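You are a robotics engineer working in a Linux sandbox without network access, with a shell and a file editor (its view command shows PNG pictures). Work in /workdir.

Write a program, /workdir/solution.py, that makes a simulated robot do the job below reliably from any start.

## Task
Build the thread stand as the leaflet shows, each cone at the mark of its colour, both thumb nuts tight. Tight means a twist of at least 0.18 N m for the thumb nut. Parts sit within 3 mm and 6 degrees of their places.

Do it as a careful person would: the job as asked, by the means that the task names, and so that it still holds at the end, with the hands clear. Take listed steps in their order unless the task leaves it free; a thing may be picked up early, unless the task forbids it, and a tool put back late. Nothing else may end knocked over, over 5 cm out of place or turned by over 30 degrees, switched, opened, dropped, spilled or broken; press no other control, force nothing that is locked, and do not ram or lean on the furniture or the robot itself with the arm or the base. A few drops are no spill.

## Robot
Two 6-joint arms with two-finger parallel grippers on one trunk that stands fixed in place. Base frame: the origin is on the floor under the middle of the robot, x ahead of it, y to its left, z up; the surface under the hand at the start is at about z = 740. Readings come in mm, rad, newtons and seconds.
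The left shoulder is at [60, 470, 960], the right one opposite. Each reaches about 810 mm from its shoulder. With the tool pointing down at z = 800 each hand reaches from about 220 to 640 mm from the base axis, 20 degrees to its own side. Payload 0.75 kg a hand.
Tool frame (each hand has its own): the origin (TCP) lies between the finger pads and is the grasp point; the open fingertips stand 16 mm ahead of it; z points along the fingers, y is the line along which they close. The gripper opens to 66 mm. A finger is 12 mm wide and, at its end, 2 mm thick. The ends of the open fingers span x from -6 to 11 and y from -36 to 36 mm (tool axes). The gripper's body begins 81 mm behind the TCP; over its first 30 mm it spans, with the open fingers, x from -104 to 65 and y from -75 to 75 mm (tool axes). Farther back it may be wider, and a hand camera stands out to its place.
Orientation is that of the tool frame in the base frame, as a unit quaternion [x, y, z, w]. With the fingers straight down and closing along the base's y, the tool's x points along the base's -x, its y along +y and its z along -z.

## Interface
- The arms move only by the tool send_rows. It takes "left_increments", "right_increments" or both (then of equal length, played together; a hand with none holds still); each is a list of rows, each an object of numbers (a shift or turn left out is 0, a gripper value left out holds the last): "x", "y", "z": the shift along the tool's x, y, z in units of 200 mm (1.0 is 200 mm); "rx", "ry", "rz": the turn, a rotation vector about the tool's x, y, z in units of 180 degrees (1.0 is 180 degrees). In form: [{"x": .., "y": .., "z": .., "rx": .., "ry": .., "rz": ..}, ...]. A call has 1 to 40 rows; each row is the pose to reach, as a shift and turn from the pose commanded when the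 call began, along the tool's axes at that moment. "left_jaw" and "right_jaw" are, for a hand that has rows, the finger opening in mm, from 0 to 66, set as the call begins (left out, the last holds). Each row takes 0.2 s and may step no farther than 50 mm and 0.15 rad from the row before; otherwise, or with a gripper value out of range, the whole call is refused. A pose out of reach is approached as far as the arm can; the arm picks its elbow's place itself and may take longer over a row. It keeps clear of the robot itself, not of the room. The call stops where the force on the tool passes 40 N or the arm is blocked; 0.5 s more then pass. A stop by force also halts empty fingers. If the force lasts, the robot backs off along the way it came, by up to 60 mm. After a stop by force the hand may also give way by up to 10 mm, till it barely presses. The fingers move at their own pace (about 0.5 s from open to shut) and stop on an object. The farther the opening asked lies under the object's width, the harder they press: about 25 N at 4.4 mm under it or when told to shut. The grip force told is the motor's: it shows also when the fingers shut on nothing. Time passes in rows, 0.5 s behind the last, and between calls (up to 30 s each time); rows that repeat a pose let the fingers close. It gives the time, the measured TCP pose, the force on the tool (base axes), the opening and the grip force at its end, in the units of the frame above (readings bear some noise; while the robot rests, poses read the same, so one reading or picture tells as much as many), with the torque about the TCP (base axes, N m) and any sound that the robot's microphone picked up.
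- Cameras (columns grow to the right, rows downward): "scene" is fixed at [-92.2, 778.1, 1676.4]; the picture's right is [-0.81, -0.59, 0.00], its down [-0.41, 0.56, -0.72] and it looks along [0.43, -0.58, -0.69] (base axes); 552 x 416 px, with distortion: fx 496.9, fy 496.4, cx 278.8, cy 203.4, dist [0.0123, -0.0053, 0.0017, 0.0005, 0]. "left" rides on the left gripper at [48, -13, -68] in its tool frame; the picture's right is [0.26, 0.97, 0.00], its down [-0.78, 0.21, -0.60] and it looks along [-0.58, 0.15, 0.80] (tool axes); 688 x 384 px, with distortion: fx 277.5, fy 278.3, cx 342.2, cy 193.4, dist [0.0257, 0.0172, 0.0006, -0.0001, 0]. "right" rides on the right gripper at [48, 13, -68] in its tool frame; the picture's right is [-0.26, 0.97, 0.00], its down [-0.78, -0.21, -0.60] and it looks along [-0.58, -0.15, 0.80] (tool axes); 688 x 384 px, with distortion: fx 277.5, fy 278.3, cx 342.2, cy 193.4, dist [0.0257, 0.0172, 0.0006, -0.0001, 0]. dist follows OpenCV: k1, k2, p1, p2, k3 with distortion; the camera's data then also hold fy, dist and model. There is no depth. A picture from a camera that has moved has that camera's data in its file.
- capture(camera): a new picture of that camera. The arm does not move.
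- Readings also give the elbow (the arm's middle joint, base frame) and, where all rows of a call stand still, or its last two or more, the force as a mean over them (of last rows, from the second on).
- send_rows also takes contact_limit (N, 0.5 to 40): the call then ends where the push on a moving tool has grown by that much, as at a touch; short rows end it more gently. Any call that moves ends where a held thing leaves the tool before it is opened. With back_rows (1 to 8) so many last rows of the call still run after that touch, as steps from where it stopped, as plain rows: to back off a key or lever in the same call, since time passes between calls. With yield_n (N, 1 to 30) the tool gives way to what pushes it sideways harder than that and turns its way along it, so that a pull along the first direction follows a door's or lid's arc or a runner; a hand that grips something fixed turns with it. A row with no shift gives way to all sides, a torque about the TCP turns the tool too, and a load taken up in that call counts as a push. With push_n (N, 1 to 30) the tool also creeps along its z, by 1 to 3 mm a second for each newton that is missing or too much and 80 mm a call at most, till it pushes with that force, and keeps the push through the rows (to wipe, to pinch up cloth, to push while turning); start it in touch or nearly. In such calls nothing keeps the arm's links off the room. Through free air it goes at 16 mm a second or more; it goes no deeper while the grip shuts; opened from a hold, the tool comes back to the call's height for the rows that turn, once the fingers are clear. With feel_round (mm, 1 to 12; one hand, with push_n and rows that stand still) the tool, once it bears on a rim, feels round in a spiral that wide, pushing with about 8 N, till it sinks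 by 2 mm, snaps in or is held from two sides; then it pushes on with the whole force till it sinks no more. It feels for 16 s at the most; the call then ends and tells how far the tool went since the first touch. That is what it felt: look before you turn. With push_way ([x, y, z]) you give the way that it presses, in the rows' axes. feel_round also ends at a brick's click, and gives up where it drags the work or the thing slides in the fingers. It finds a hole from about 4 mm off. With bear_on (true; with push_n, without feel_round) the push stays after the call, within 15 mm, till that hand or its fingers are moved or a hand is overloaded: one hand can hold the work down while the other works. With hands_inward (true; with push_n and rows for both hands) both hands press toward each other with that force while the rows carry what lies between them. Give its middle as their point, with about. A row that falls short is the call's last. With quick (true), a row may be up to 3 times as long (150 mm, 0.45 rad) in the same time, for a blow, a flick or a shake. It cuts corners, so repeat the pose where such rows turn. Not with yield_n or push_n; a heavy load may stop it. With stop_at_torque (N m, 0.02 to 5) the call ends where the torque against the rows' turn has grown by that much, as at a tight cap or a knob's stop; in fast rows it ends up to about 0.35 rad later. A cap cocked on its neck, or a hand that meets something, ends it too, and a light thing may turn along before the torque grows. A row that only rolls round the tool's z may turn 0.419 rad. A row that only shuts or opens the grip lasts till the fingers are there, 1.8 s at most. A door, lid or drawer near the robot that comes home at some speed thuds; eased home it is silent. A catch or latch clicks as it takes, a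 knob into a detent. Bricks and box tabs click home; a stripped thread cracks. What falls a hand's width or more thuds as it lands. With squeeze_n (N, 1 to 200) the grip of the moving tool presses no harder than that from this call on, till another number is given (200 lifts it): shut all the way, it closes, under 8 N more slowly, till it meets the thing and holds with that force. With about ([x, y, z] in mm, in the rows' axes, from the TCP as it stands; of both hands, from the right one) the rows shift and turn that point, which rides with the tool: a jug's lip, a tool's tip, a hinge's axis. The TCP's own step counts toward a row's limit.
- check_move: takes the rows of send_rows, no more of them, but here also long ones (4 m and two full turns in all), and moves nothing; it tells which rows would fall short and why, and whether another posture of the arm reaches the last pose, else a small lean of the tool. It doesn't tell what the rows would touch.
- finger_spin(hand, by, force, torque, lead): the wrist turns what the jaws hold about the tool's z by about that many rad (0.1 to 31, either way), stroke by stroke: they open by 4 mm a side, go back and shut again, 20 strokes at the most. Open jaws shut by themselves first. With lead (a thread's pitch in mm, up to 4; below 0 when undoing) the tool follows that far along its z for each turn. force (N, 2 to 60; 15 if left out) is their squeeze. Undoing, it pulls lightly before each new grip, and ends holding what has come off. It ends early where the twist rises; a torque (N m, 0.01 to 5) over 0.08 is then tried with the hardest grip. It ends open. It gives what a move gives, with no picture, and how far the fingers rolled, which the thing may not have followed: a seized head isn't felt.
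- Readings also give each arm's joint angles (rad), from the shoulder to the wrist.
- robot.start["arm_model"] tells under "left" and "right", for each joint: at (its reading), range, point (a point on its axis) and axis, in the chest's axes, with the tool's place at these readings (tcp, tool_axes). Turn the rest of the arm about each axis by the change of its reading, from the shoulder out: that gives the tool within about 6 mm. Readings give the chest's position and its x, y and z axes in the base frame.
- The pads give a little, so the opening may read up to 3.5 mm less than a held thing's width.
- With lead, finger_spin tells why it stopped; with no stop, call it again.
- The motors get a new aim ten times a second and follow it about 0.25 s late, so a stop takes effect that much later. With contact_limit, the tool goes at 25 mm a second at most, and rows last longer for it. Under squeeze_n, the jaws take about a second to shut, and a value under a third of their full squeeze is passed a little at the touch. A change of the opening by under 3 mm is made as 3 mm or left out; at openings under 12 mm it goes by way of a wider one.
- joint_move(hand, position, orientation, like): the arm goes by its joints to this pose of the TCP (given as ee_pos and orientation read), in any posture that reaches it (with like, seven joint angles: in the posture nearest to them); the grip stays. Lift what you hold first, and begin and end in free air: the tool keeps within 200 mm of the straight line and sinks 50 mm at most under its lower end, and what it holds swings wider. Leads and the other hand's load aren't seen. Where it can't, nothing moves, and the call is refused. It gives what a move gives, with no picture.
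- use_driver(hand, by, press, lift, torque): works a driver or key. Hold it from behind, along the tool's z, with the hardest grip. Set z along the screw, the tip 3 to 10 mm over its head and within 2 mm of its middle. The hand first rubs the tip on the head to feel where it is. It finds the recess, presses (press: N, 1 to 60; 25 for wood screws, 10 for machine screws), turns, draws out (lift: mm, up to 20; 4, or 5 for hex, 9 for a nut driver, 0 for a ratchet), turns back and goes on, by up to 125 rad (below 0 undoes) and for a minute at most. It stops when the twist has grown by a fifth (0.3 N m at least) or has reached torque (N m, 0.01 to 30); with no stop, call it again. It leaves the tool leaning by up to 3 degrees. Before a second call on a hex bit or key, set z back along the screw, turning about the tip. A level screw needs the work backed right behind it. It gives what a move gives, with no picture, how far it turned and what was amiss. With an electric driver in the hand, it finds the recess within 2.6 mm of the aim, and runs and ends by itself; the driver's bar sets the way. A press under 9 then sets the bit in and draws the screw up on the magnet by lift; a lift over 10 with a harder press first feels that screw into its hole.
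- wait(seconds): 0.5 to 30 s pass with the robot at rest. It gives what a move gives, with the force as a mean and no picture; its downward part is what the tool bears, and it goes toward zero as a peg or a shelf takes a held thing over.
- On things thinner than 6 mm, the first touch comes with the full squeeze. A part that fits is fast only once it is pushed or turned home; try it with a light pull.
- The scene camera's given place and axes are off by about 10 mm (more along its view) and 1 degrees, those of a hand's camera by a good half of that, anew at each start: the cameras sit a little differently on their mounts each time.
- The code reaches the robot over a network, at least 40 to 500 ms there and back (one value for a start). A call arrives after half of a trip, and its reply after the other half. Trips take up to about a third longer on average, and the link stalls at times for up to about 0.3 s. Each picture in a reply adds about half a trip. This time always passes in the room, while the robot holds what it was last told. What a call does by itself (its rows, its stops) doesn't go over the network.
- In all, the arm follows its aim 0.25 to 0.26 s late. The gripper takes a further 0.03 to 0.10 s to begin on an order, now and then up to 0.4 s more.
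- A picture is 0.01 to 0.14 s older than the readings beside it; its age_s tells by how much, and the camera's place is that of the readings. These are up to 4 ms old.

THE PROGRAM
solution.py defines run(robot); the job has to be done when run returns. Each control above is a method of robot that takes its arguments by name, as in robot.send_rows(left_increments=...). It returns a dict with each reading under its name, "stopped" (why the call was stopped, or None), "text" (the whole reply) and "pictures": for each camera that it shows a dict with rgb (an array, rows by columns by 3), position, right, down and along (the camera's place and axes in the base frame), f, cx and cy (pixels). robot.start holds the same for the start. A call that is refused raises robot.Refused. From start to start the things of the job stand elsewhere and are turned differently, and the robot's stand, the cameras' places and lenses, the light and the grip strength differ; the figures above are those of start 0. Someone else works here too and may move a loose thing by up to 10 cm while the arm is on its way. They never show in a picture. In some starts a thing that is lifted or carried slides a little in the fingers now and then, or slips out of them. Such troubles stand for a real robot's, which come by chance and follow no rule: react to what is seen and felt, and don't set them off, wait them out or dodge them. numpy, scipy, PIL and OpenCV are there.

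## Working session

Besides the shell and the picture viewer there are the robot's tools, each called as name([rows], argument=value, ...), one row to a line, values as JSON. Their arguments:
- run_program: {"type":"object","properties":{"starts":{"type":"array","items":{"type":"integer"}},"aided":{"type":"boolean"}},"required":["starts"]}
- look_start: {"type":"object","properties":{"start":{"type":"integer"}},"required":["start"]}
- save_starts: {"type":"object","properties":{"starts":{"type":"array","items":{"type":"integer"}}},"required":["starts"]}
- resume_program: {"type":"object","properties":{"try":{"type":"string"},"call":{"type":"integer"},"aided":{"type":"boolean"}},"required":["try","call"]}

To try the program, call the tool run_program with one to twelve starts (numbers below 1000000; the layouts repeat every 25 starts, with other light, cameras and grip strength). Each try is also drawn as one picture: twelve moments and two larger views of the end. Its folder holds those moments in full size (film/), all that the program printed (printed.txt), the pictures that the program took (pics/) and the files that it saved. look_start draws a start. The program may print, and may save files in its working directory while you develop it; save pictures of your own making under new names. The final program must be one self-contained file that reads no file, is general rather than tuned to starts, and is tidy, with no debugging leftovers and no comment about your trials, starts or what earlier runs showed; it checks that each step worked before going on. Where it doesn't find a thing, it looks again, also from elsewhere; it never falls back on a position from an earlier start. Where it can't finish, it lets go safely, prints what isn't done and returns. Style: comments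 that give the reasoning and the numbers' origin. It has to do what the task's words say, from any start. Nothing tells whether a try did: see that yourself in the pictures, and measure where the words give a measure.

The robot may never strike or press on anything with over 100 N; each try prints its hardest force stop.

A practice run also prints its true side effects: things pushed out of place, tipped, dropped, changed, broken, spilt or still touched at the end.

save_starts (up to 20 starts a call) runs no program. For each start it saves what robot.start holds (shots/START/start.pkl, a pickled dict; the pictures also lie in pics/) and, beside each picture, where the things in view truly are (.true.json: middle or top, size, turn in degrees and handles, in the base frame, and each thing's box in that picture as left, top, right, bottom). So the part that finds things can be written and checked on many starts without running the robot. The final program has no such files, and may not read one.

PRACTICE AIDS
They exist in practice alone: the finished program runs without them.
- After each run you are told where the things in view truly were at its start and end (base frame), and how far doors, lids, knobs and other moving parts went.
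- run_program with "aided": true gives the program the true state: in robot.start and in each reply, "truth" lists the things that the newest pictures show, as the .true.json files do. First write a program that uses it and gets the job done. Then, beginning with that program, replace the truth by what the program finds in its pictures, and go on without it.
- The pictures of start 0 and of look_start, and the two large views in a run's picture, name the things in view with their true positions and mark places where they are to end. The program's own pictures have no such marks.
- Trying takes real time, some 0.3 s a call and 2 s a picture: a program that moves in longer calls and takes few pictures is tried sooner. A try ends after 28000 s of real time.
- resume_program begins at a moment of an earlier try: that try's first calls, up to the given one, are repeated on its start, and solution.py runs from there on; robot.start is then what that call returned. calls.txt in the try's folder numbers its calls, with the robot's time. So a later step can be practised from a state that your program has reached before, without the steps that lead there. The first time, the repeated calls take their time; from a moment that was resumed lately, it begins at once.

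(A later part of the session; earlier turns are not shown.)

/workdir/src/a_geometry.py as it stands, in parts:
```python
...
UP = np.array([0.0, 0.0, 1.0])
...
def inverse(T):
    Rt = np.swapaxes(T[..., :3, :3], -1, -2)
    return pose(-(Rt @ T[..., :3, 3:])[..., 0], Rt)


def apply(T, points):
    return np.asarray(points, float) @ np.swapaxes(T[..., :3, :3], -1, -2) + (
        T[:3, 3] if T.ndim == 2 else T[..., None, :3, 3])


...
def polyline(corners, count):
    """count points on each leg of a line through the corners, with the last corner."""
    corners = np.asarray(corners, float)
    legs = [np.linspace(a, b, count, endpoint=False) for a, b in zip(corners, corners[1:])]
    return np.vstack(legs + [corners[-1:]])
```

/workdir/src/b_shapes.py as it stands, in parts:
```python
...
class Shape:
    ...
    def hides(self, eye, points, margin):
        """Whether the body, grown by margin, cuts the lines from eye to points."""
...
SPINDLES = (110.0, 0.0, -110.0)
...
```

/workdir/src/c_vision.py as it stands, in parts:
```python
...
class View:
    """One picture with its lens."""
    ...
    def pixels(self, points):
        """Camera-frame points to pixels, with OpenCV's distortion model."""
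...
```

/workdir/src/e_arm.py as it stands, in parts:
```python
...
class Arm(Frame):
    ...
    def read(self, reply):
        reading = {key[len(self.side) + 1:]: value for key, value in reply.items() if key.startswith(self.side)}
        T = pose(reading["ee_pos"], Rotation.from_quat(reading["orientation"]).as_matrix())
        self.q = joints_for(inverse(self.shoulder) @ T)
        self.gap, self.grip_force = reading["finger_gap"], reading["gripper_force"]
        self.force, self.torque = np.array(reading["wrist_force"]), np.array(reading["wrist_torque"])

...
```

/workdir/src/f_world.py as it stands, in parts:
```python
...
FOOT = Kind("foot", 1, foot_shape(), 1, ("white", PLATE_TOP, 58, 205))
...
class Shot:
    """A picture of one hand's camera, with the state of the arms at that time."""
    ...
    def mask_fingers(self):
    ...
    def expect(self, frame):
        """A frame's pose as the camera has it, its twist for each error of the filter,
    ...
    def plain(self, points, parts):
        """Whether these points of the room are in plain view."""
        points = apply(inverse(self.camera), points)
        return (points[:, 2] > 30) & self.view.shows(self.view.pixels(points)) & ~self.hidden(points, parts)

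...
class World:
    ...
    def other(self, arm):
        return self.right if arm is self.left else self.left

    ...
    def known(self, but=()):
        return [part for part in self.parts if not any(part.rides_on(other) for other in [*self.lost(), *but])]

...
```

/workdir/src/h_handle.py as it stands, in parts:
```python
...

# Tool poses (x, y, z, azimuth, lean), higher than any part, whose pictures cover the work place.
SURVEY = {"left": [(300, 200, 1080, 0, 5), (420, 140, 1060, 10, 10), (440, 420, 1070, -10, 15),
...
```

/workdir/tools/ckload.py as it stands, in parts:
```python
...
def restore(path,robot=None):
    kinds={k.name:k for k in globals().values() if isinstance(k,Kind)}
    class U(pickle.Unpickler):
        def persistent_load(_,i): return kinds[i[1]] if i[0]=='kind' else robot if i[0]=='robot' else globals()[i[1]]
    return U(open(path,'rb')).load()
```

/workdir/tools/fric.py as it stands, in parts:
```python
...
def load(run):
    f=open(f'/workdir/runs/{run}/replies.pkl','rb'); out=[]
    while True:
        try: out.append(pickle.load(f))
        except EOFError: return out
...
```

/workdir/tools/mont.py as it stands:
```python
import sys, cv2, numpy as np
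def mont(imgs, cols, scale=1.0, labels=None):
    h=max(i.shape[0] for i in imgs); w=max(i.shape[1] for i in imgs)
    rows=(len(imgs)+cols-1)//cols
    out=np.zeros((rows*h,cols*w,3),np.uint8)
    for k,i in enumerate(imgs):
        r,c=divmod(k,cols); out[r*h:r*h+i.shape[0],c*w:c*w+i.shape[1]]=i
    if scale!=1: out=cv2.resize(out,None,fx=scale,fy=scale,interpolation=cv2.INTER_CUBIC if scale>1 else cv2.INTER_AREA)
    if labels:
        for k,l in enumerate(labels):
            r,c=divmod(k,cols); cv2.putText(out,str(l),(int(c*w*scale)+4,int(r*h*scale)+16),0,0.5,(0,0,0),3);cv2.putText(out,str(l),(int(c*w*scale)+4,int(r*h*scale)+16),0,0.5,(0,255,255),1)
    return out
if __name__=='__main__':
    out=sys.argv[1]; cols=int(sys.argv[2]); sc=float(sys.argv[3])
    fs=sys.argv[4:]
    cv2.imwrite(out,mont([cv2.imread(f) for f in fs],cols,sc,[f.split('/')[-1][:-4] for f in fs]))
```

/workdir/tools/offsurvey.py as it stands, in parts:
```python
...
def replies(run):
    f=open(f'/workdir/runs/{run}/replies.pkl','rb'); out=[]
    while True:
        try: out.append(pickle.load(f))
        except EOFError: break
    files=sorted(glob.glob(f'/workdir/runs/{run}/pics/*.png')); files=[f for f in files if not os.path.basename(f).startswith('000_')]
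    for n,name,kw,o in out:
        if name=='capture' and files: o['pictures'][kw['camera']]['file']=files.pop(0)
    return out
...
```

```bash
cd /workdir; cat tools/exp2.py; cat tools/ckload.py; cat tools/offplan.py; cat tools/sub.py; cat tools/hook.py; ls runs/012_start9 runs/012_start9/ck
```

```text
def _exp(robot):
    st=int(os.getcwd().split('start')[-1])
    job=Job(robot); job.park(job.right); arm=job.left
    T=tool_at(430,-117,955,-58,45) if st==9 else tool_at(430,70,880,-47,30)
    job.travel(arm,tool_at(330,100,1080,-40,20)); job.travel(arm,raised(T,60)); arm.glide(T)
    q0=arm.q.copy(); say('q',q0,'lags',arm.lags(q0)*1000)
    def rep(tag):
        say(tag,'dq',((arm.q-q0)*1000).round(1),'lag',((arm.q-arm.aim)*1000).round(1),'F',arm.force)
    def wait(s=1.):
        arm.read(robot.wait(seconds=s)); rep('      wait')
    for j in (1,2,4,0):
        step={1:.008,2:.005,4:.003,0:.002}[j]
        for way in (-1,1,-1,1):
            for k in range(11):
                arm.send([arm.aim+np.eye(6)[j]*step*way]); rep(f'j{j} {way}')
            wait()
    d=np.array([0,-1,2,0,-1,0.])
    for way in (1,-1,1,-1):
        for k,s in enumerate((.03,.015,.015,.008,.008,.008)):
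            arm.send([arm.aim+d*s*way]); rep(f'bend {way}')
            if k%2==0: wait(.5)
_plain_run=_exp
import glob,pickle,sys,time,json,os
for f in sorted(glob.glob('/workdir/src/[a-z]_*.py')): exec(open(f).read())
exec(open('/workdir/tools/devlib.py').read())
def restore(path,robot=None):
    kinds={k.name:k for k in globals().values() if isinstance(k,Kind)}
    class U(pickle.Unpickler):
        def persistent_load(_,i): return kinds[i[1]] if i[0]=='kind' else robot if i[0]=='robot' else globals()[i[1]]
    return U(open(path,'rb')).load()
import glob,pickle,sys,time,json
for f in sorted(glob.glob('/workdir/src/[a-i]_*.py')): exec(open(f).read())
exec(open('/workdir/tools/devlib.py').read())
class Fake:
    def __init__(s,start): s.start=start
def setup(st):
    w=Job(Fake(pickle.load(open(f'/workdir/shots/{st}/start.pkl','rb')))); tr=truth_of(st)
    for t in tr:
        if t['name'] in NAMES: next(p for p in w.of(NAMES[t['name']]) if p.lost).stand(true_pose(t),spread())
    a,b=(p.pose[:3,3] for p in w.of(POST)); w.rack.stand(standing(*(a+b)[:2]/2,740,np.arctan2(*(b-a)[1::-1])),spread())
    w.rests.stand(raised(w.bar.pose,-14),spread()); w.leaflet.stand(standing(650,55+50*round((w.foot.pose[1,3]-55)/50-.01),740),spread())
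    for k,c in enumerate(np.random.default_rng(st).permutation(w.of(CONE))): c.colours=[(0,2,np.eye(3)[k]*100+20)]; w.foot.colours.append((k,2,np.eye(3)[k]*100+20))
    for a in w.arms: a.q=a.joints(tool_at(*PARKED[a.side]))
    return w
def lean_of(T): return round(180-tilt_of(T)/DEG)
ST=[]
def go(w,arm,T):
    t=time.time()
    try: n=len(w.route(arm,arm.joints(T))); r=''; ST.append((time.time()-t,n))
    except Trouble: r='!ROUTE'
    arm.q=arm.joints(T); return r
if __name__=='__main__':
  for st in map(int,sys.argv[1:]):
    w=setup(st); s=f'{st}:'; t=time.time()
    for _ in range(30):
        places=w.open_places()
        if not places: break
        f=w.next_move(places)
        if not f:
            s+=' FAIL'+places[0].kind.name; p=w.loose(places[0].kind)[0]; p.stand(places[0].pose,spread()); places[0].part=p; continue
        m,pl=f; arm=m.arm; part=m.part; o=w.other(arm); o.q=o.joints(tool_at(*PARKED[o.side])); arm.gap=HOLDS[part.kind].opening
        tag=f'{part.kind.name.split()[-1][0]}{arm.side[0].upper()}{lean_of(m.grip)}:{m.score:.0f}'
        tag+=go(w,arm,backed(part.pose@m.grip,APPROACH)); arm.q=arm.joints(raised(part.pose@m.grip,HOLDS[part.kind].lift))
        part.put(arm,inverse(m.grip),spread()); arm.load=part; arm.gap=HOLDS[part.kind].width
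        T=pl.pose@w.facing(arm,pl); tag+=go(w,arm,raised(T@m.grip,pl.rise+22)); arm.load=None; part.stand(T,spread()); arm.q=arm.joints(backed(T@m.grip,APPROACH))
        if pl.parent: pl.part=part; s+=' '+tag
        else: s+=f' ({tag}@{T[0,3]:.0f},{T[1,3]:.0f})'
    print(s,'%.0fs'%(time.time()-t),np.mean(ST,0).round(1),np.max(ST,0).round(1),flush=True)
def sub(path,*pairs):
    path='/workdir/'+path; s=open(path).read()
    for a,b in pairs:
        if isinstance(a,tuple):
            assert s.count(a[0])==1,(path,a[0],s.count(a[0])); i=s.index(a[0]); j=s.index(a[1],i) if a[1] else len(s); s=s[:i]+b+s[j:]
        else:
            assert s.count(a)==1,(path,a,s.count(a)); s=s.replace(a,b)
    open(path,'w').write(s)
def nuts_truth():
    return [(t['centre'],t.get('yaw')) for t in (_R.truth or []) if t['name'] in('thumb nut','thread stand foot','square post')]
def hook(job):
    arm=job.left; place=job.nuts[0]; nut=place.part; nut.slack=spread(.5,3,1,1); nut.loosen(spread(0,3))
    az=np.arctan2(*(nut.pose-arm.shoulder)[1::-1,3])
    def tool(h,a=0,lean=0): return pose(apply(nut.pose,(0,0,13+h)),leaning(az+a,lean*DEG))@pose((0,0,-11))
    job.look(arm)
    arm.glide(tool(4,1.3),6)
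    tight=0
    for k in range(12):
        arm.glide(tool(0,1.3),4); job.look(arm); say('   nut',nut.local[:3,3],nuts_truth())
        arm.set_jaw(0)
        if not tight:
            aims=[arm.aim+np.array([0,0,0,0,0,.1*(i+1)]) for i in range(27)]
            r=arm.send(aims,stop_at_torque=0.15); zt=arm.pose[:3,2]
            say(f'   stroke {k} q6 {arm.q[5]:.3f} lag {(arm.q-arm.aim)[5]:.3f} Tz {arm.torque@zt:.2f} T {arm.torque} F {arm.force} gap {arm.gap} z {arm.pose[2,3]:.1f}',r)
            tight=bool(r)
        else:
            for j in range(16):
                r=arm.send([arm.aim+np.array([0,0,0,0,0,.04])]); zt=arm.pose[:3,2]
                say(f'   step {k}.{j} q6 {arm.q[5]:.3f} lag {(arm.q-arm.aim)[5]:.3f} Tz {arm.torque@zt:.2f} T {arm.torque} F {arm.force} gap {arm.gap} z {arm.pose[2,3]:.1f}',r)
                if j%4==3: job.look(arm); say('   nut',nuts_truth())
                if abs(arm.torque@zt)>.7: break
            tight+=1
        job.look(arm); say('   nut',nut.local[:3,3],nuts_truth())
        nut.local=raised(nut.local,-.43*(not tight)); nut.loosen(spread(0,.5))
        arm.set_jaw(38); arm.find_aim()
        if tight>1: break
        arm.follow(np.linspace(arm.q,arm.joints(tool(2,1.3)),20)[1:])
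    arm.glide(backed(arm.pose,55)); job.look(arm); say('   nut',nut.local[:3,3],nuts_truth())
    job.inspect(arm,[nut.pose[:3,3]],180,80); say('   nut',nut.local[:3,3],nuts_truth()); _checkpoint(job)
    # leaned strokes on the right nut
    job.park(arm); arm=job.right; nut=job.nuts[1].part; nut.slack=spread(.5,3,1,1); az=np.arctan2(*(nut.pose-arm.shoulder)[1::-1,3])
    job.travel(arm,tool(30,1,25)); job.look(arm); arm.set_jaw(38); arm.glide(tool(4,1,25),6); _checkpoint(job)
    for k in range(3):
        arm.glide(tool(0,1,25),4); job.look(arm); say('   nut',nut.local[:3,3],nuts_truth())
        arm.set_jaw(0); T0=inverse(nut.pose)@arm.pose
        path=arm.joints(np.array([nut.pose@standing(0,0,0,-a)@T0 for a in np.linspace(0,2,21)[1:]]))
        for seg in np.split(path,5) if k<2 else [path]:
            r=arm.follow(seg,free=False); zt=arm.pose[:3,2]
            say(f'   lean {k} q {arm.q} lag {((arm.q-arm.aim)*1000).round()} off {apply(arm.pose,(0,0,11))-apply(nut.pose,(0,0,13))} Tz {arm.torque@zt:.2f} T {arm.torque} F {arm.force} gap {arm.gap}',r)
        job.look(arm); say('   nut',nut.local[:3,3],nuts_truth())
        arm.set_jaw(38)
        arm.follow(arm.joints(np.array([tool(2,a,25) for a in np.linspace(-1,1,21)[1:]])))
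    arm.glide(backed(arm.pose,55)); job.look(arm); say('   nut',nut.local[:3,3],nuts_truth()); _checkpoint(job)
runs/012_start9:
calls.txt
ck
film
film.png
lk
log.txt
ov
pics
printed.txt
replies.pkl
solution.py

runs/012_start9/ck:
0021.pkl
0050.pkl
0078.pkl
0098.pkl
0129.pkl
0162.pkl
0187.pkl
0207.pkl
0240.pkl
0260.pkl
0324.pkl
0349.pkl
0378.pkl
0406.pkl
0434.pkl
0460.pkl
0486.pkl
0506.pkl
0532.pkl
```

View /workdir/start0/pics/000_scene.png

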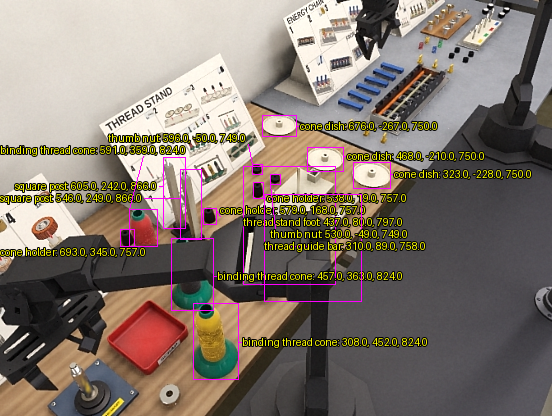

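```bash
cd /workdir; sed -n '/checkpoint 21$/,/checkpoint 78$/p' runs/012_start9/log.txt | cut -c1-220
```

```text
== checkpoint 21
#21 t36 PICK dish at [ 617. -260.  740.] by right lean 30 score 12.7
   #22 t44 r jaw (44,) -> 44.0 f0.1 F [2.6 1.2 2.2]
  #23 t48 r travel [ 543. -260.  889.] miss [-0.95  0.34  0.3 ] cpu 0.1 dur 3.9
  #24 t48 r look cpu 0.0:
  #25 t50 r travel [ 588. -261.  811.] miss [-1.2   0.07  1.61] cpu 0.0 dur 2.3
  #26 t50 r look cpu 0.0:
   #27 t52 r glide z39.1 miss [ 0.21 -1.65  0.72] rot [-0.02 -0.1   0.39] F [-4.5 -1.5  0.4] g44.0 lag [ 0  1 21  9  2 -6] 
  #28 t52 r look cpu 0.0:
   #29 t54 r glide z27.6 miss [2.58 0.32 1.77] rot [ 0.01 -0.44 -0.33] F [-4.2 -2.1  1.5] g44.0 lag [ 3  4 12  1  4  2] 
   #30 t55 r glide z23.3 miss [ 0.47  0.03 -0.14] rot [ 0.15 -0.07 -0.25] F [-4.5 -1.6  1.8] g44.0 lag [ 4  6 13 -8  6  5] 
   #31 t56 r jaw (0,) -> 20.5 f32.8 F [-4.8 -2.   1.5]
   #32 t58 r glide z25.0 miss [-0.28 -0.83  1.12] rot [ 0.11  0.16 -0.09] F [ 3.4  1.8 -2.3] g20.5 lag [ 2 51 -3  2  5 -3] 
  #33 t58 r look cpu 0.1: dish*[73/23][0.4 0.1 0.1][ 0.1 -0.5 -0. ]
#33 t58 PUT the middle dish at [426.  70. 756.]
  #34 t63 r travel [425.  69. 900.] miss [ 2.5  -1.55 -0.51] cpu 0.1 dur 5.1
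  #35 t63 r look cpu 0.2: dish*[73/23][ 0.7 -0.1 -4. ][0.1 1.1 0. ]
   #36 t65 r glide z124.9 miss [-2.02 -2.63 -8.64] rot [-0.04  0.82  0.13] F [ 4.8  5.7 -1.2] g20.6 lag [-7 50 11  3 -1 -4] 
  #37 t65 r look cpu 0.2: dish*[74/23]
   #38 t66 r glide z120.9 miss [-1.53 -1.15  0.42] rot [ 0.02  0.19 -0.3 ] F [-0.3  1.1 -2.8] g20.6 lag [-3 48 26 -1  2 -2] 
   #39 t67 r glide z117.9 miss [1.04 1.58 6.6 ] rot [-0.01 -0.83 -0.05] F [-1.3 -1.8 -0.6] g20.6 lag [  1  12  25   2  -2 -10] 
   #40 t69 r glide z105.9 miss [-0.02 -0.04 -1.08] rot [ 0.03 -0.25  0.08] F [0.9 2.7 1. ] g20.6 lag [-1  3  9  5 -9 -6] 
  #41 t69 r look cpu 0.2: foot[46/11] dish*[72/23]
   #42 t71 r glide z83.6 miss [-0.27 -0.04  0.72] rot [ 0.14 -0.07  0.18] F [0.6 1.8 1.5] g20.6 lag [ 0  3  3 -6  1  9] 
   #43 t73 r glide z62.4 miss [ 0.06 -0.09 -0.3 ] rot [ 0.11 -0.1  -0.18] F [1.3 1.9 1. ] g20.6 lag [ 4  4  3 -4 -2  0] 
   #44 t74 r glide z41.2 miss [ 0.18 -0.16 -1.33] rot [-0.05 -0.09  0.14] F [-0.1  2.1  1. ] g20.6 lag [ 2  7  2  2 -3  0] 
   #45 t76 r glide z19.9 miss [ 0.05 -0.14 -0.03] rot [ 0.04 -0.05  0.32] F [0.9 1.2 0.7] g20.6 lag [-1  5  3 -2  0  7] 
   #46 t77 r glide z14.4 miss [-0.41  0.76  2.25] rot [-0.17 -0.19 -0.18] F [ 0.3 -0.8  1.5] g20.6 lag [-1  1 12  5  3 -7] 
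  #47 t77 r look cpu 0.2: foot[82/11] dish*[70/19]
   #48 t79 r jaw (44,) -> 43.6 f0.0 F [1.5 1.2 1.2]
   #49 t81 r glide z90.8 miss [0.04 0.76 2.26] rot [ 0.2  -0.02  0.12] F [ 3.6  4.7 -1.9] g43.6 lag [  5  53  -5 -11   1  13] 
  #50 t81 r look cpu 0.2: foot[79/24][0.  0.3 0. ][0. 0. 0.]
== checkpoint 50
#50 t81 PICK dish at [ 472. -226.  740.] by right lean 30 score 11.9
  #52 t90 r travel [ 487. -200.  811.] miss [ 1.85 -0.38  0.54] cpu 0.1 dur 9.1
  #53 t90 r look cpu 0.1: foot[82/6][ 0.2 -0.   0. ][-0. -0.  0.]
   #54 t92 r glide z39.1 miss [ 0.38 -0.64  2.78] rot [ 0.   -0.04  0.26] F [ 7.1  4.3 -2.1] g43.6 lag [ 2 51 -3 -1  2 -6] 
  #55 t92 r look cpu 0.1:
   #56 t94 r glide z27.6 miss [-0.07 -0.67  1.67] rot [-0.08  0.1   0.25] F [ 7.3  3.8 -2.1] g43.6 lag [ 2 47  5 -2 -4 -3] 
   #57 t95 r glide z23.3 miss [0.76 1.06 4.36] rot [0.23 0.26 0.25] F [ 1.3  1.  -1. ] g43.6 lag [ 2 25 -7  3  6  2] 
   #58 t96 r jaw (0,) -> 20.5 f33.0 F [3.9 2.5 3.3]
   #59 t98 r glide z25.0 miss [-1.49 -2.87 -0.64] rot [ 0.27 -0.43  0.07] F [-1.3  0.2 -2.9] g20.5 lag [-1 51 11  4 -4  1] 
  #60 t98 r look cpu 0.1: dish*[75/22][-0.2 -0.  -0.1][-0.3  0.2  0. ]
#60 t98 PUT the right dish at [429. -40. 756.]
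  #62 t107 r travel [428. -43. 904.] miss [-0.42  1.03 -0.6 ] cpu 0.2 dur 9.6
  #63 t107 r look cpu 0.2: dish*[77/22]
   #64 t109 r glide z125.0 miss [-1.89 -0.49 -0.76] rot [-0.26  0.12 -0.47] F [0.1 0.1 0. ] g20.5 lag [  0   2   5   1   3 -10] 
  #65 t109 r look cpu 0.2: dish*[73/22]
   #66 t110 r glide z121.0 miss [-0.13 -1.14  0.24] rot [-0.08 -0.01  0.09] F [0.2 0.  0.4] g20.5 lag [ -1   0  10   4   3 -13] 
   #67 t111 r glide z118.0 miss [ 0.51 -0.12 -0.63] rot [ 0.16 -0.12  0.17] F [ 0.1 -0.3  0. ] g20.5 lag [-3  1 14  5 -3 -7] 
   #68 t113 r glide z106.0 miss [-0.48  0.01  1.19] rot [-0.02 -0.09 -0.01] F [2.1 0.6 1.3] g20.5 lag [-3  1  2 -1  2  0] 
  #69 t113 r look cpu 0.2: dish*[75/22]
   #70 t115 r glide z85.4 miss [ 0.17 -0.07 -0.62] rot [-0.09  0.12  0.09] F [1.4 0.7 0.3] g20.5 lag [-4  6 -3 -3  5  3] 
   #71 t116 r glide z63.6 miss [-0.06  0.11  0.16] rot [-0.12  0.02 -0.11] F [0.9 0.7 1.6] g20.5 lag [-4  5 -2 -1  5 -2] 
   #72 t118 r glide z41.8 miss [-0.16  0.06 -0.71] rot [-0.27  0.05 -0.17] F [0.4 0.  0.5] g20.5 lag [-4  7 -4  2  7 -7] 
   #73 t120 r glide z20.0 miss [-0.08 -0.25 -0.12] rot [0.15 0.15 0.14] F [0.9 0.8 0.7] g20.5 lag [ -2   4   0 -10   1  11] 
   #74 t121 r glide z14.5 miss [ 0.01 -0.43  1.44] rot [0.03 0.23 0.06] F [ 0.7 -0.3  3.8] g20.5 lag [  3   1  -1 -14   7  14] 
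  #75 t121 r look cpu 0.2: foot[84/11] dish*[72/18]
   #76 t122 r jaw (44,) -> 43.4 f0.1 F [0.3 0.  1.5]
   #77 t125 r glide z88.5 miss [0.25 0.38 1.22] rot [ 0.42 -0.57  0.08] F [ 3.   3.1 -1.9] g43.4 lag [  4  42   8  12 -15 -12] 
  #78 t125 r look cpu 0.2: foot[83/32] dish[78/23][ 0.2  0.  -0.8][-0.3  0.3  0. ]
== checkpoint 78
```

```bash
cd /workdir; sed -n '/checkpoint 460$/,$p' runs/012_start9/log.txt | cut -c1-200
```

```text
== checkpoint 460
#460 t682 PICK thumb nut at [305. -99. 740.] by right lean 0 score 13.9
  #461 t688 l travel [ 250.  560. 1060.] miss [0.69 0.24 0.5 ] cpu 0.2 dur 6.4
  #462 t692 r travel [307. -96. 908.] miss [-0.72  0.91  0.49] cpu 0.1 dur 4.1
  #463 t692 r look cpu 0.2: foot[79/24]
  #464 t695 r travel [307. -96. 818.] miss [-0.93 -1.92 -0.59] cpu 0.0 dur 2.2
  #465 t695 r look cpu 0.1: foot[85/23]
   #466 t697 r glide z41.3 miss [ 0.27 -0.99  0.63] rot [-0.09  0.04  0.09] F [-0.5  0.2  1.8] g44.4 lag [-2  1  5  5  3 -7] 
  #467 t697 r look cpu 0.1: foot[84/21]
   #468 t698 r glide z28.0 miss [-0.82 -1.43 -2.  ] rot [0.06 0.4  0.03] F [-0.5 -0.8  1.2] g44.4 lag [-2  6  7  3  4 -5] 
   #469 t699 r glide z23.0 miss [-0.44  0.42 -0.18] rot [-0.09 -0.07  0.01] F [-1.5 -1.1  1. ] g44.4 lag [ 0  4 11  0  2  1] 
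   #470 t700 r jaw (0,) -> 26.4 f32.7 F [-0.3 -1.8  0.9]
   #471 t702 r glide z25.0 miss [0.35 1.48 2.37] rot [-0.16 -0.01 -0.04] F [ 0.1  0.8 -1.8] g26.4 lag [ 0 46  7  2  2 -1] 
  #472 t702 r look cpu 0.2: foot[74/16] thumb*[60/20][0.6 0.2 0.5][-0. -0.  0.]
#472 t702 PUT the right thumb nut at [ 430. -117.  979.]
  #473 t708 r travel [ 433. -114. 1037.] miss [ 1.37 -0.54 -0.61] cpu 0.1 dur 5.5
  #474 t708 r look cpu 0.2: foot[97/14] thumb*[61/20]
   #475 t710 r glide z263.0 miss [ 1.91 -0.05  1.97] rot [ 0.05 -0.26  0.49] F [6.3 4.9 2.5] g26.2 lag [ -2  55 -10   3   7  -1] 
  #476 t710 r look cpu 0.2: foot[98/13] thumb*[61/20]
   #477 t711 r glide z259.0 miss [-0.54 -0.01  1.71] rot [ 0.05 -0.52 -0.21] F [5.9 5.  2.4] g26.2 lag [-1 43 10  0 -6  4] 
   #478 t712 r glide z256.0 miss [-0.99 -0.14  3.93] rot [ 0.   -0.41 -0.11] F [1.6 1.1 2. ] g26.2 lag [ 3  5 13 -1 -5 -5] 
   #479 t714 r glide z244.0 miss [0.92 0.41 1.22] rot [ 0.02 -0.41  0.14] F [ 2.2  3.6 12.2] g26.2 lag [ 3  4  3  0 -1 -4] 
  #480 t714 r look cpu 0.2: foot[97/12] thumb*[60/20]
   #481 t715 r glide z242.8 miss [-0.44 -0.53  2.6 ] rot [-0.05 -0.26 -0.2 ] F [-0.5  0.9  6.7] g26.2 lag [ 2 -1 12  1 -8  1] 
   #482 t716 r glide z237.3 miss [1.99 1.68 7.67] rot [ 0.01 -1.25  0.14] F [ 2.4  2.6 15.5] g26.2 lag [ 0 -2 -9  4  2 -4] 
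  #483 t716 r look cpu 0.2: foot[98/13] thumb*[60/20]
   #484 t718 r jaw (44,) -> 44.2 f0.1 F [1.2 0.7 1.4]
   #485 t720 r glide z315.3 miss [-1.56 -0.78  0.9 ] rot [ 0.07 -0.07 -0.02] F [-5.6 -4.6 -3.2] g44.2 lag [  1  -5  33  -2 -14   1] 
  #486 t720 r look cpu 0.2: foot[98/13][ 0.  -0.3  0. ][ 0. -0.  0.] thumb[74/25][-0.2  0.   7.9][ 0.1  0.  -0. ]
== checkpoint 486
#486 t720 PICK thumb nut at [533. -70. 740.] by right lean 20 score 10.8
  #487 t728 r travel [ 533. -120.  900.] miss [ 1.13  0.81 -1.6 ] cpu 0.1 dur 7.9
  #488 t728 r look cpu 0.1: foot[68/14]
  #489 t730 r travel [533. -89. 815.] miss [ 0.5   0.38 -0.47] cpu 0.1 dur 2.3
  #490 t730 r look cpu 0.1: foot[90/12]
   #491 t732 r glide z40.7 miss [ 2.14 -0.65  1.59] rot [ 0.23 -0.16 -0.23] F [-5.5 -4.   0.9] g44.2 lag [ -4   8  14   2   5 -11] 
  #492 t732 r look cpu 0.1: foot[85/11]
   #493 t734 r glide z28.2 miss [ 0.92 -0.04  2.66] rot [ 0.35 -0.    0.22] F [-4.4 -3.3  1.5] g44.2 lag [-2  2 20 -2  2 -3] 
   #494 t735 r glide z23.5 miss [ 1.6   0.06 -0.12] rot [ 0.27  0.   -0.19] F [-5.8 -3.5  1.1] g44.2 lag [-3  7 13 -9  3  6] 
   #495 t736 r jaw (0,) -> 26.2 f32.4 F [-2.9 -1.7  1.5]
   #496 t738 r glide z25.0 miss [ 0.05 -0.13  1.62] rot [-0.26  0.24  0.01] F [ 1.6  1.1 -1.9] g26.2 lag [ 0 62  2 -2  8 -1] 
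  #497 t738 r look cpu 0.1: foot[85/5] thumb*[64/19][0.1 0.4 0.6][-0.3 -0.   0. ]
#497 t738 PUT a free spot at [327.   4. 740.]
  #499 t749 r travel [327.   3. 785.] miss [ 0.97 -1.35 -0.55] cpu 0.3 dur 10.7
  #500 t749 r look cpu 0.2: foot[66/14] thumb*[65/19]
   #501 t751 r glide z4.0 miss [-1.   -1.22 -2.9 ] rot [-0.05  0.44  0.28] F [-0.5 -1.5  0.4] g26.2 lag [-1  9  6 -2  8  0] 
   #502 t752 r glide z-1.5 miss [-0.7   0.16  1.35] rot [-0.05 -0.01 -0.31] F [-2.3 -2.4  5.8] g26.2 lag [0 0 7 3 7 2] 
  #503 t752 r look cpu 0.2: foot[70/14][-2.1 -2.6 -0. ][ 0.  -0.  -0.2] cone[69/7][0.  0.1 1.7][ 0.4  0.5 -0. ] thumb*[65/20]
   #504 t753 r jaw (44,) -> 44.2 f0.0 F [-0.6 -0.4  2.2]
   #505 t756 r glide z72.3 miss [ 1.45 -0.72  2.48] rot [ 0.68 -0.31  0.36] F [ 1.9  4.5 -2.2] g44.2 lag [  1  42   5 -11  -9  12] 
  #506 t756 r look cpu 0.2: foot[65/22][ 1.   1.6 -0.1][ 0. -0.  0.] cone[73/17][-0.1  0.3 -0.9][ 0.   0.7 -0. ] dish[68/9][-0.  -0.1  1.7][ 0.7  0.2 -0. ] thumb[72/25][0.9 0.7 0. ][-0.  0. -0.]
== checkpoint 506
#506 t756 PICK thumb nut at [327.   4. 740.] by left lean 0 score 13.8
  #507 t762 r travel [ 250. -400. 1040.] miss [ 0.29  0.27 -0.39] cpu 0.1 dur 5.9
  #508 t769 l travel [328.   1. 908.] miss [-0.17 -0.86  0.87] cpu 0.2 dur 7.2
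  #509 t769 l look cpu 0.1: foot[80/21][ 0.3  0.4 -0. ][ 0.  -0.   0.1]
  #510 t771 l travel [328.   1. 818.] miss [ 1.51 -0.65  0.82] cpu 0.0 dur 2.2
  #511 t771 l look cpu 0.1: foot[80/20]
   #512 t773 l glide z41.3 miss [ 0.93  0.58 -1.1 ] rot [ 0.02  0.29 -0.55] F [ 0.3 -1.3  0.8] g44.5 lag [  1  12 -11   5   9  -2] 
  #513 t773 l look cpu 0.1: foot[77/18]
   #514 t774 l glide z28.0 miss [-2.71 -0.13 -1.19] rot [ 0.28  0.1  -0.04] F [ 1.7 -1.  -0.7] g44.5 lag [ 1  7 -4  0  4 -4] 
   #515 t776 l glide z23.0 miss [ 1.3   0.78 -2.03] rot [-0.01  0.3  -0.04] F [-2.4  3.9  1.2] g44.5 lag [-3 15  4  0  9 -3] 
   #516 t777 l jaw (0,) -> 26.0 f33.4 F [-1.9  2.5  0.5]
   #517 t778 l glide z25.0 miss [ 1.05 -0.13  1.5 ] rot [-0.07  0.06  0.31] F [ 0.  -0.3 -2.3] g26.0 lag [ 1 55  7  1 -2  5] 
  #518 t778 l look cpu 0.2: foot[79/18] thumb*[60/19][0.  0.1 0.5][0.1 0.  0. ]
#518 t778 PUT the left thumb nut at [419. 256. 978.]
  #519 t785 l travel [ 421.  253. 1035.] miss [-0.38  1.48 -2.21] cpu 0.1 dur 6.1
  #520 t785 l look cpu 0.2: foot[96/16][ 0.   0.2 -0. ][-0.  -0.   0.1] thumb*[52/19]
   #521 t786 l glide z262.6 miss [ 0.22 -1.09 -1.91] rot [0.21 0.23 0.06] F [-0.2 -0.5  1. ] g26.0 lag [ 2  8 -4  2  4 -5] 
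  #522 t786 l look cpu 0.2: foot[96/16] thumb*[54/19]
   #523 t788 l glide z258.6 miss [ 0.72 -0.52 -3.58] rot [0.1  0.25 0.14] F [ 2.6 -2.4  1.9] g26.0 lag [-2 33 -2 -1 -1 -3] 
   #524 t788 l glide z255.6 miss [ 1.18  0.74 -0.78] rot [-0.22 -0.1   0.03] F [ 3.8 -2.7  0.9] g26.0 lag [-2 42  1  3 -3  3] 
   #525 t790 l glide z243.6 miss [-0.29  0.49  1.14] rot [-0.12 -0.41 -0.18] F [ 3.8 -2.4  6. ] g26.0 lag [ 4 23  5  2 -4  0] 
  #526 t790 l look cpu 0.2: foot[95/16] thumb*[59/19]
   #527 t791 l glide z242.4 miss [-0.15  0.12  2.61] rot [-0.13 -0.36 -0.05] F [-1.3  0.7  5.5] g26.0 lag [ 5 -2  7 -2 -7 -4] 
   #528 t793 l glide z236.9 miss [ 2.22 -1.4   7.94] rot [-0.51 -1.06  0.04] F [ 1.5 -1.7 18.6] g26.0 lag [  4  -8 -15  -2   5  -2] 
  #529 t793 l look cpu 0.2: foot[95/15] thumb*[57/19]
   #530 t794 l jaw (44,) -> 44.0 f0.1 F [-0.1  0.2  1. ]
   #531 t797 l glide z311.7 miss [-0.27  0.09 -4.27] rot [0.08 0.61 0.01] F [-0.4 -0.1 -2.8] g44.0 lag [  3  33  25   2 -11   0] 
  #532 t797 l look cpu 0.2: foot[95/16] thumb[67/25][-0.1  0.3  7.4][-0.1  0.1 -0. ]
== checkpoint 532
```

```bash
cd /workdir; cat tools/devlib.py; ls runs/012_start9/pics | head -5; ls runs/012_start9/lk | head -3; grep -n "Tz" runs/015_start9/log.txt | cut -c1-170 | tail -32
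```

```text
import sys,json,pickle,time
sys.path.insert(0,'/workdir/tools')
from mont import mont
np.set_printoptions(precision=2, suppress=True, linewidth=170)
NAMES={'thread stand foot':FOOT,'square post':POST,'cone dish':DISH,'cone holder':HOLDER,'thumb nut':NUT,'binding thread cone':CONE,'thread guide bar':BAR}
def truth_of(st):
    tr={}
    for c in ['scene','left','right']:
        for x in json.load(open(f'/workdir/shots/{st}/pics/000_{c}.true.json'))['things']: tr[tuple(x['centre'])]=x
    return list(tr.values())
def true_pose(t): return standing(*t['centre'][:2],t['foot_top_z'][0],0. if NAMES[t['name']].round else (t['yaw']+90)*DEG)
def report(w,truth,out=print):
    s=''
    for p in w.parts:
        c=[true_pose(t) for t in truth if NAMES.get(t['name']) is p.kind]
        if p.lost: s+=f' {p.kind.name}:LOST'
        elif c:
            d=min((p.pose[:3,3]-T[:3,3] for T in c),key=np.linalg.norm); s+=f' {p.kind.name[:4]}:{d[0]:.1f},{d[1]:.1f}'
    out(s)
def overlay(shot):
    im=np.clip(shot.view.rgb,0,255).astype(np.uint8)[:,:,::-1].copy()
    for part,f in list(shot.fits.items())+list(getattr(shot,'rejected',{}).items()):
        ok=shot.fits.get(part) is f
        for p,w in zip(f.samples.uv,f.found): cv2.circle(im,tuple((p*16).astype(int)),11,((255,0,0) if ok else (0,160,0)) if w>.4 else (0,0,255),-1,cv2.LINE_AA,4)
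        c=np.clip(np.median(f.samples.uv,0),(0,10),(640,380)).astype(int)
        for col,th in(((0,0,0),3),((0,255,255) if ok else (80,80,255),1)): cv2.putText(im,'%d/%d'%(100*f.support,f.amount),tuple(c+8),0,0.38,col,th,cv2.LINE_AA)
    return im
def zoom(shot,part,size=440,fit=None,plain=False):
    f=fit or shot.fits[part]; uv=f.samples.uv; c=(uv.min(0)+uv.max(0))/2; h=max(np.ptp(uv,axis=0).max()/2+12,20); k=size/2/h
    M=np.array([[k,0,size/2-k*c[0]],[0,k,size/2-k*c[1]]]); im=cv2.warpAffine(np.clip(shot.view.rgb*shot.view.gain,0,255).astype(np.uint8)[:,:,::-1],M,(size,size),flags=cv2.INTER_CUBIC)
    if not plain:
        for p,w in zip(uv@M[:,:2].T+M[:,2],f.found): cv2.circle(im,tuple((p*16).astype(int)),20,(255,0,0) if w>.4 else (255,0,255),-1,cv2.LINE_AA,4)
    return im
000_left.json
000_left.png
000_right.json
000_right.png
000_scene.json
0024.pkl
0026.pkl
0028.pkl
31:   stroke 3 q6 1.453 lag -0.006 Tz -0.01 T [-0.02  0.2   0.01] F [ 0.1 -1.9  4.9] gap 26.0 z 1006.9 None
39:   stroke 4 q6 1.438 lag -0.010 Tz -0.03 T [-0.13  0.04  0.03] F [ 0.  -0.5  5.1] gap 26.0 z 1004.6 None
47:   stroke 5 q6 1.441 lag -0.009 Tz -0.05 T [-0.03 -0.19  0.05] F [ 2.9 -1.6 -0.2] gap 26.2 z 1001.8 None
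55:   stroke 6 q6 1.440 lag -0.007 Tz -0.07 T [0.02 0.28 0.07] F [ 2.8 -1.4  6.9] gap 26.0 z 1004.6 None
64:   stroke 7 q6 -0.576 lag 0.003 Tz 0.11 T [-0.09 -0.02 -0.11] F [-0.6  2.1  1. ] gap 26.4 z 1002.9 stopped in row 8 (left hand): the torque grew by the amount asked; t
72:   step 8.0 q6 -1.213 lag -0.014 Tz -0.20 T [0.07 0.09 0.2 ] F [ 2.2 -0.2  6.5] gap 26.2 z 1006.2 None
73:   step 8.1 q6 -1.177 lag -0.018 Tz -0.23 T [0.05 0.03 0.23] F [ 1.5 -1.4  6.3] gap 26.2 z 1006.2 None
74:   step 8.2 q6 -1.136 lag -0.017 Tz -0.25 T [0.05 0.07 0.25] F [ 2.5 -2.4  6.9] gap 26.2 z 1006.2 None
75:   step 8.3 q6 -1.098 lag -0.019 Tz -0.23 T [ 0.01 -0.01  0.23] F [ 1.  -0.4  4.6] gap 26.2 z 1006.1 None
78:   step 8.4 q6 -1.059 lag -0.020 Tz -0.28 T [0.05 0.01 0.28] F [ 0.7 -0.8  3.1] gap 26.2 z 1006.1 None
79:   step 8.5 q6 -1.023 lag -0.024 Tz -0.27 T [ 0.   -0.01  0.27] F [ 0.  -1.2  2.1] gap 26.0 z 1006.1 None
80:   step 8.6 q6 -0.982 lag -0.024 Tz -0.27 T [ 0.01 -0.03  0.27] F [ 1.1 -0.9  1.8] gap 26.0 z 1006.1 None
81:   step 8.7 q6 -0.947 lag -0.028 Tz -0.30 T [-0.01 -0.03  0.3 ] F [ 0.9 -0.3  4.1] gap 26.0 z 1006.0 None
84:   step 8.8 q6 -0.910 lag -0.031 Tz -0.37 T [-0.04 -0.05  0.37] F [ 0.5 -0.5  2.1] gap 26.0 z 1006.0 None
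85:   step 8.9 q6 -0.862 lag -0.023 Tz -0.39 T [-0.01 -0.04  0.39] F [0.6 0.3 2. ] gap 26.0 z 1006.1 None
86:   step 8.10 q6 -0.828 lag -0.029 Tz -0.37 T [-0.03 -0.06  0.37] F [ 0.  -0.1  2.8] gap 26.0 z 1006.0 None
87:   step 8.11 q6 -0.792 lag -0.033 Tz -0.38 T [-0.02 -0.05  0.38] F [ 2.3 -0.5  3.1] gap 26.0 z 1006.0 None
90:   step 8.12 q6 -0.752 lag -0.033 Tz -0.37 T [-0.05 -0.03  0.37] F [ 1.7 -1.2  4.2] gap 26.0 z 1005.9 None
91:   step 8.13 q6 -0.711 lag -0.032 Tz -0.46 T [-0.06 -0.05  0.46] F [ 1.6 -1.1  2.3] gap 26.0 z 1006.0 None
92:   step 8.14 q6 -0.672 lag -0.033 Tz -0.47 T [-0.04 -0.06  0.47] F [ 1.1 -0.5  1.9] gap 26.0 z 1006.0 None
93:   step 8.15 q6 -0.636 lag -0.038 Tz -0.44 T [-0.03 -0.05  0.44] F [1.1 0.7 1.7] gap 26.0 z 1005.9 None
117:   lean 0 q [ 0.64  0.28  1.44  0.36  1.06 -0.8 ] lag [ -1.  44.   5.   6.   1. -13.] off [-0.11 -0.15 -1.16] Tz -0.04 T [0.07 0.14 0.11] F [3.2 2.9 0.7] gap 26.4 Non
118:   lean 0 q [ 0.71  0.23  1.51  0.16  0.94 -0.27] lag [ -1.  45.   1.   6.   3. -10.] off [ 0.29 -0.01 -1.11] Tz 0.03 T [0.03 0.14 0.03] F [3.6 3.  0.9] gap 26.4 None
119:   lean 0 q [ 0.8   0.22  1.52 -0.1   0.94  0.32] lag [  2.  11.  28.   4. -12.  -1.] off [-1.92 -0.48 -0.82] Tz 0.05 T [0.11 0.04 0.  ] F [-1.7 -1.8 -5.4] gap 26.4 N
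120:   lean 0 q [ 0.88  0.29  1.43 -0.29  1.08  0.84] lag [  2.   1.  20.   3. -11.   2.] off [-0.72  0.81 -1.38] Tz 0.05 T [0.18 0.16 0.04] F [-3.  -3.8  1.7] gap 26.4 N
121:   lean 0 q [ 0.92  0.39  1.27 -0.38  1.29  1.26] lag [  1.  -1.  24.   6. -17.  -1.] off [-0.89  1.   -1.28] Tz 0.04 T [ 0.21 -0.02  0.05] F [-3.2 -3.3 -1.1] gap 26.
129:   lean 1 q [ 0.64  0.29  1.42  0.36  1.08 -0.79] lag [-2. 44.  4.  4.  1. -8.] off [0.9  1.85 1.74] Tz 0.08 T [-0.05  0.32  0.05] F [3.5 2.4 0.1] gap 26.2 None
130:   lean 1 q [ 0.71  0.23  1.49  0.16  0.95 -0.27] lag [ -3.  44.   5.   9.  -4. -10.] off [2.2  1.94 1.54] Tz 0.01 T [-0.11  0.22  0.05] F [3.4 2.  1.3] gap 26.2 None
131:   lean 1 q [ 0.8   0.23  1.5  -0.09  0.95  0.3 ] lag [  2.  14.  28.   3. -13.  -4.] off [0.27 1.01 1.94] Tz -0.00 T [ 0.18 -0.09  0.05] F [-2.3 -2.5 -2.5] gap 26.2 
132:   lean 1 q [ 0.87  0.29  1.4  -0.28  1.09  0.83] lag [ 1.  6. 16.  4. -6.  1.] off [1.89 1.05 1.25] Tz 0.08 T [ 0.31 -0.01  0.05] F [-2.9 -3.4  0.3] gap 26.2 None
133:   lean 1 q [ 0.92  0.39  1.26 -0.38  1.29  1.24] lag [  2.   2.  24.   3. -16.   2.] off [1.21 0.55 1.18] Tz 0.06 T [ 0.3  -0.03  0.07] F [-3.4 -4.  -1.1] gap 26.2 N
141:   lean 2 q [ 0.92  0.39  1.28 -0.38  1.28  1.26] lag [  1.   0.  26.   3. -16.   5.] off [-0.46  0.6  -4.19] Tz 0.04 T [ 0.24 -0.01  0.07] F [-2.3 -4.1  0. ] gap 26.
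```

```bash
cd /workdir; cat > /tmp/marks.py <<'E'
exec(open('/workdir/tools/ckload.py').read())
run=sys.argv[1]
reps={}
f=open(f'/workdir/runs/{run}/replies.pkl','rb')
while True:
    try: n,name,kw,o=pickle.load(f)
    except EOFError: break
    reps[n]=(name,kw,o)
pics=sorted(glob.glob(f'/workdir/runs/{run}/pics/*.png'))
caps=[n for n in sorted(reps) if reps[n][0]=='capture']
pics=[p for p in pics if not os.path.basename(p).startswith('000')]
print(len(caps),len(pics),pics[:3],caps[:3])
out=[]
for n,p in zip(caps,pics):
    path=f'/workdir/runs/{run}/lk/{n:04d}.pkl'
    if not os.path.exists(path): continue
    w=restore(path); side=reps[n][1]['camera']; arm=getattr(w,side)
    pic=dict(reps[n][2]['pictures'][side]); pic['rgb']=cv2.imread(p)[:,:,::-1]
    sh=Shot(arm,arm.q,w.other(arm),View(pic)); sh.mask_fingers()
    T=sh.expect(w.foot)[0]; eye=inverse(T)[:3,3]
    for k,y in enumerate(SPINDLES):
        spot=polyline([(-58,y-14,9.3),(-58,y+14,9.3)],8)
        uv=sh.view.pixels(apply(T,spot)); size=np.linalg.norm(sh.view.pixels(apply(T,spot[4]+UP))-uv[4])
        clear=sh.plain(apply(w.foot.pose,spot),[q for q in w.known() if q is not w.foot])&~FOOT.shape.hides(eye,spot,-.4)
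        if clear.sum()>5 and size>.45:
            c=uv[4]; h=45; s=220/2/h; M=np.array([[s,0,110-s*c[0]],[0,s,110-s*c[1]]])
            im=cv2.warpAffine(pic['rgb'][:,:,::-1].copy(),M,(220,220),flags=cv2.INTER_CUBIC)
            for q in uv@M[:,:2].T+M[:,2]: cv2.circle(im,tuple(q.round().astype(int)),1,(255,0,0),-1)
            cv2.putText(im,f'{n} m{k} {size:.2f}',(2,12),0,.4,(0,255,0)); out.append((k,-size,im))
out.sort(key=lambda o:o[:2]); rows=[]
for k in range(3):
    ims=[o[2] for o in out if o[0]==k][:6]; ims+= [np.zeros((220,220,3),np.uint8)]*(6-len(ims)); rows.append(np.hstack(ims))
cv2.imwrite('/workdir/v/marks.png',np.vstack(rows))
E
python /tmp/marks.py 012_start9
```

```text
162 162 ['/workdir/runs/012_start9/pics/006_left.png', '/workdir/runs/012_start9/pics/008_left.png', '/workdir/runs/012_start9/pics/011_left.png'] [5, 7, 9]
```

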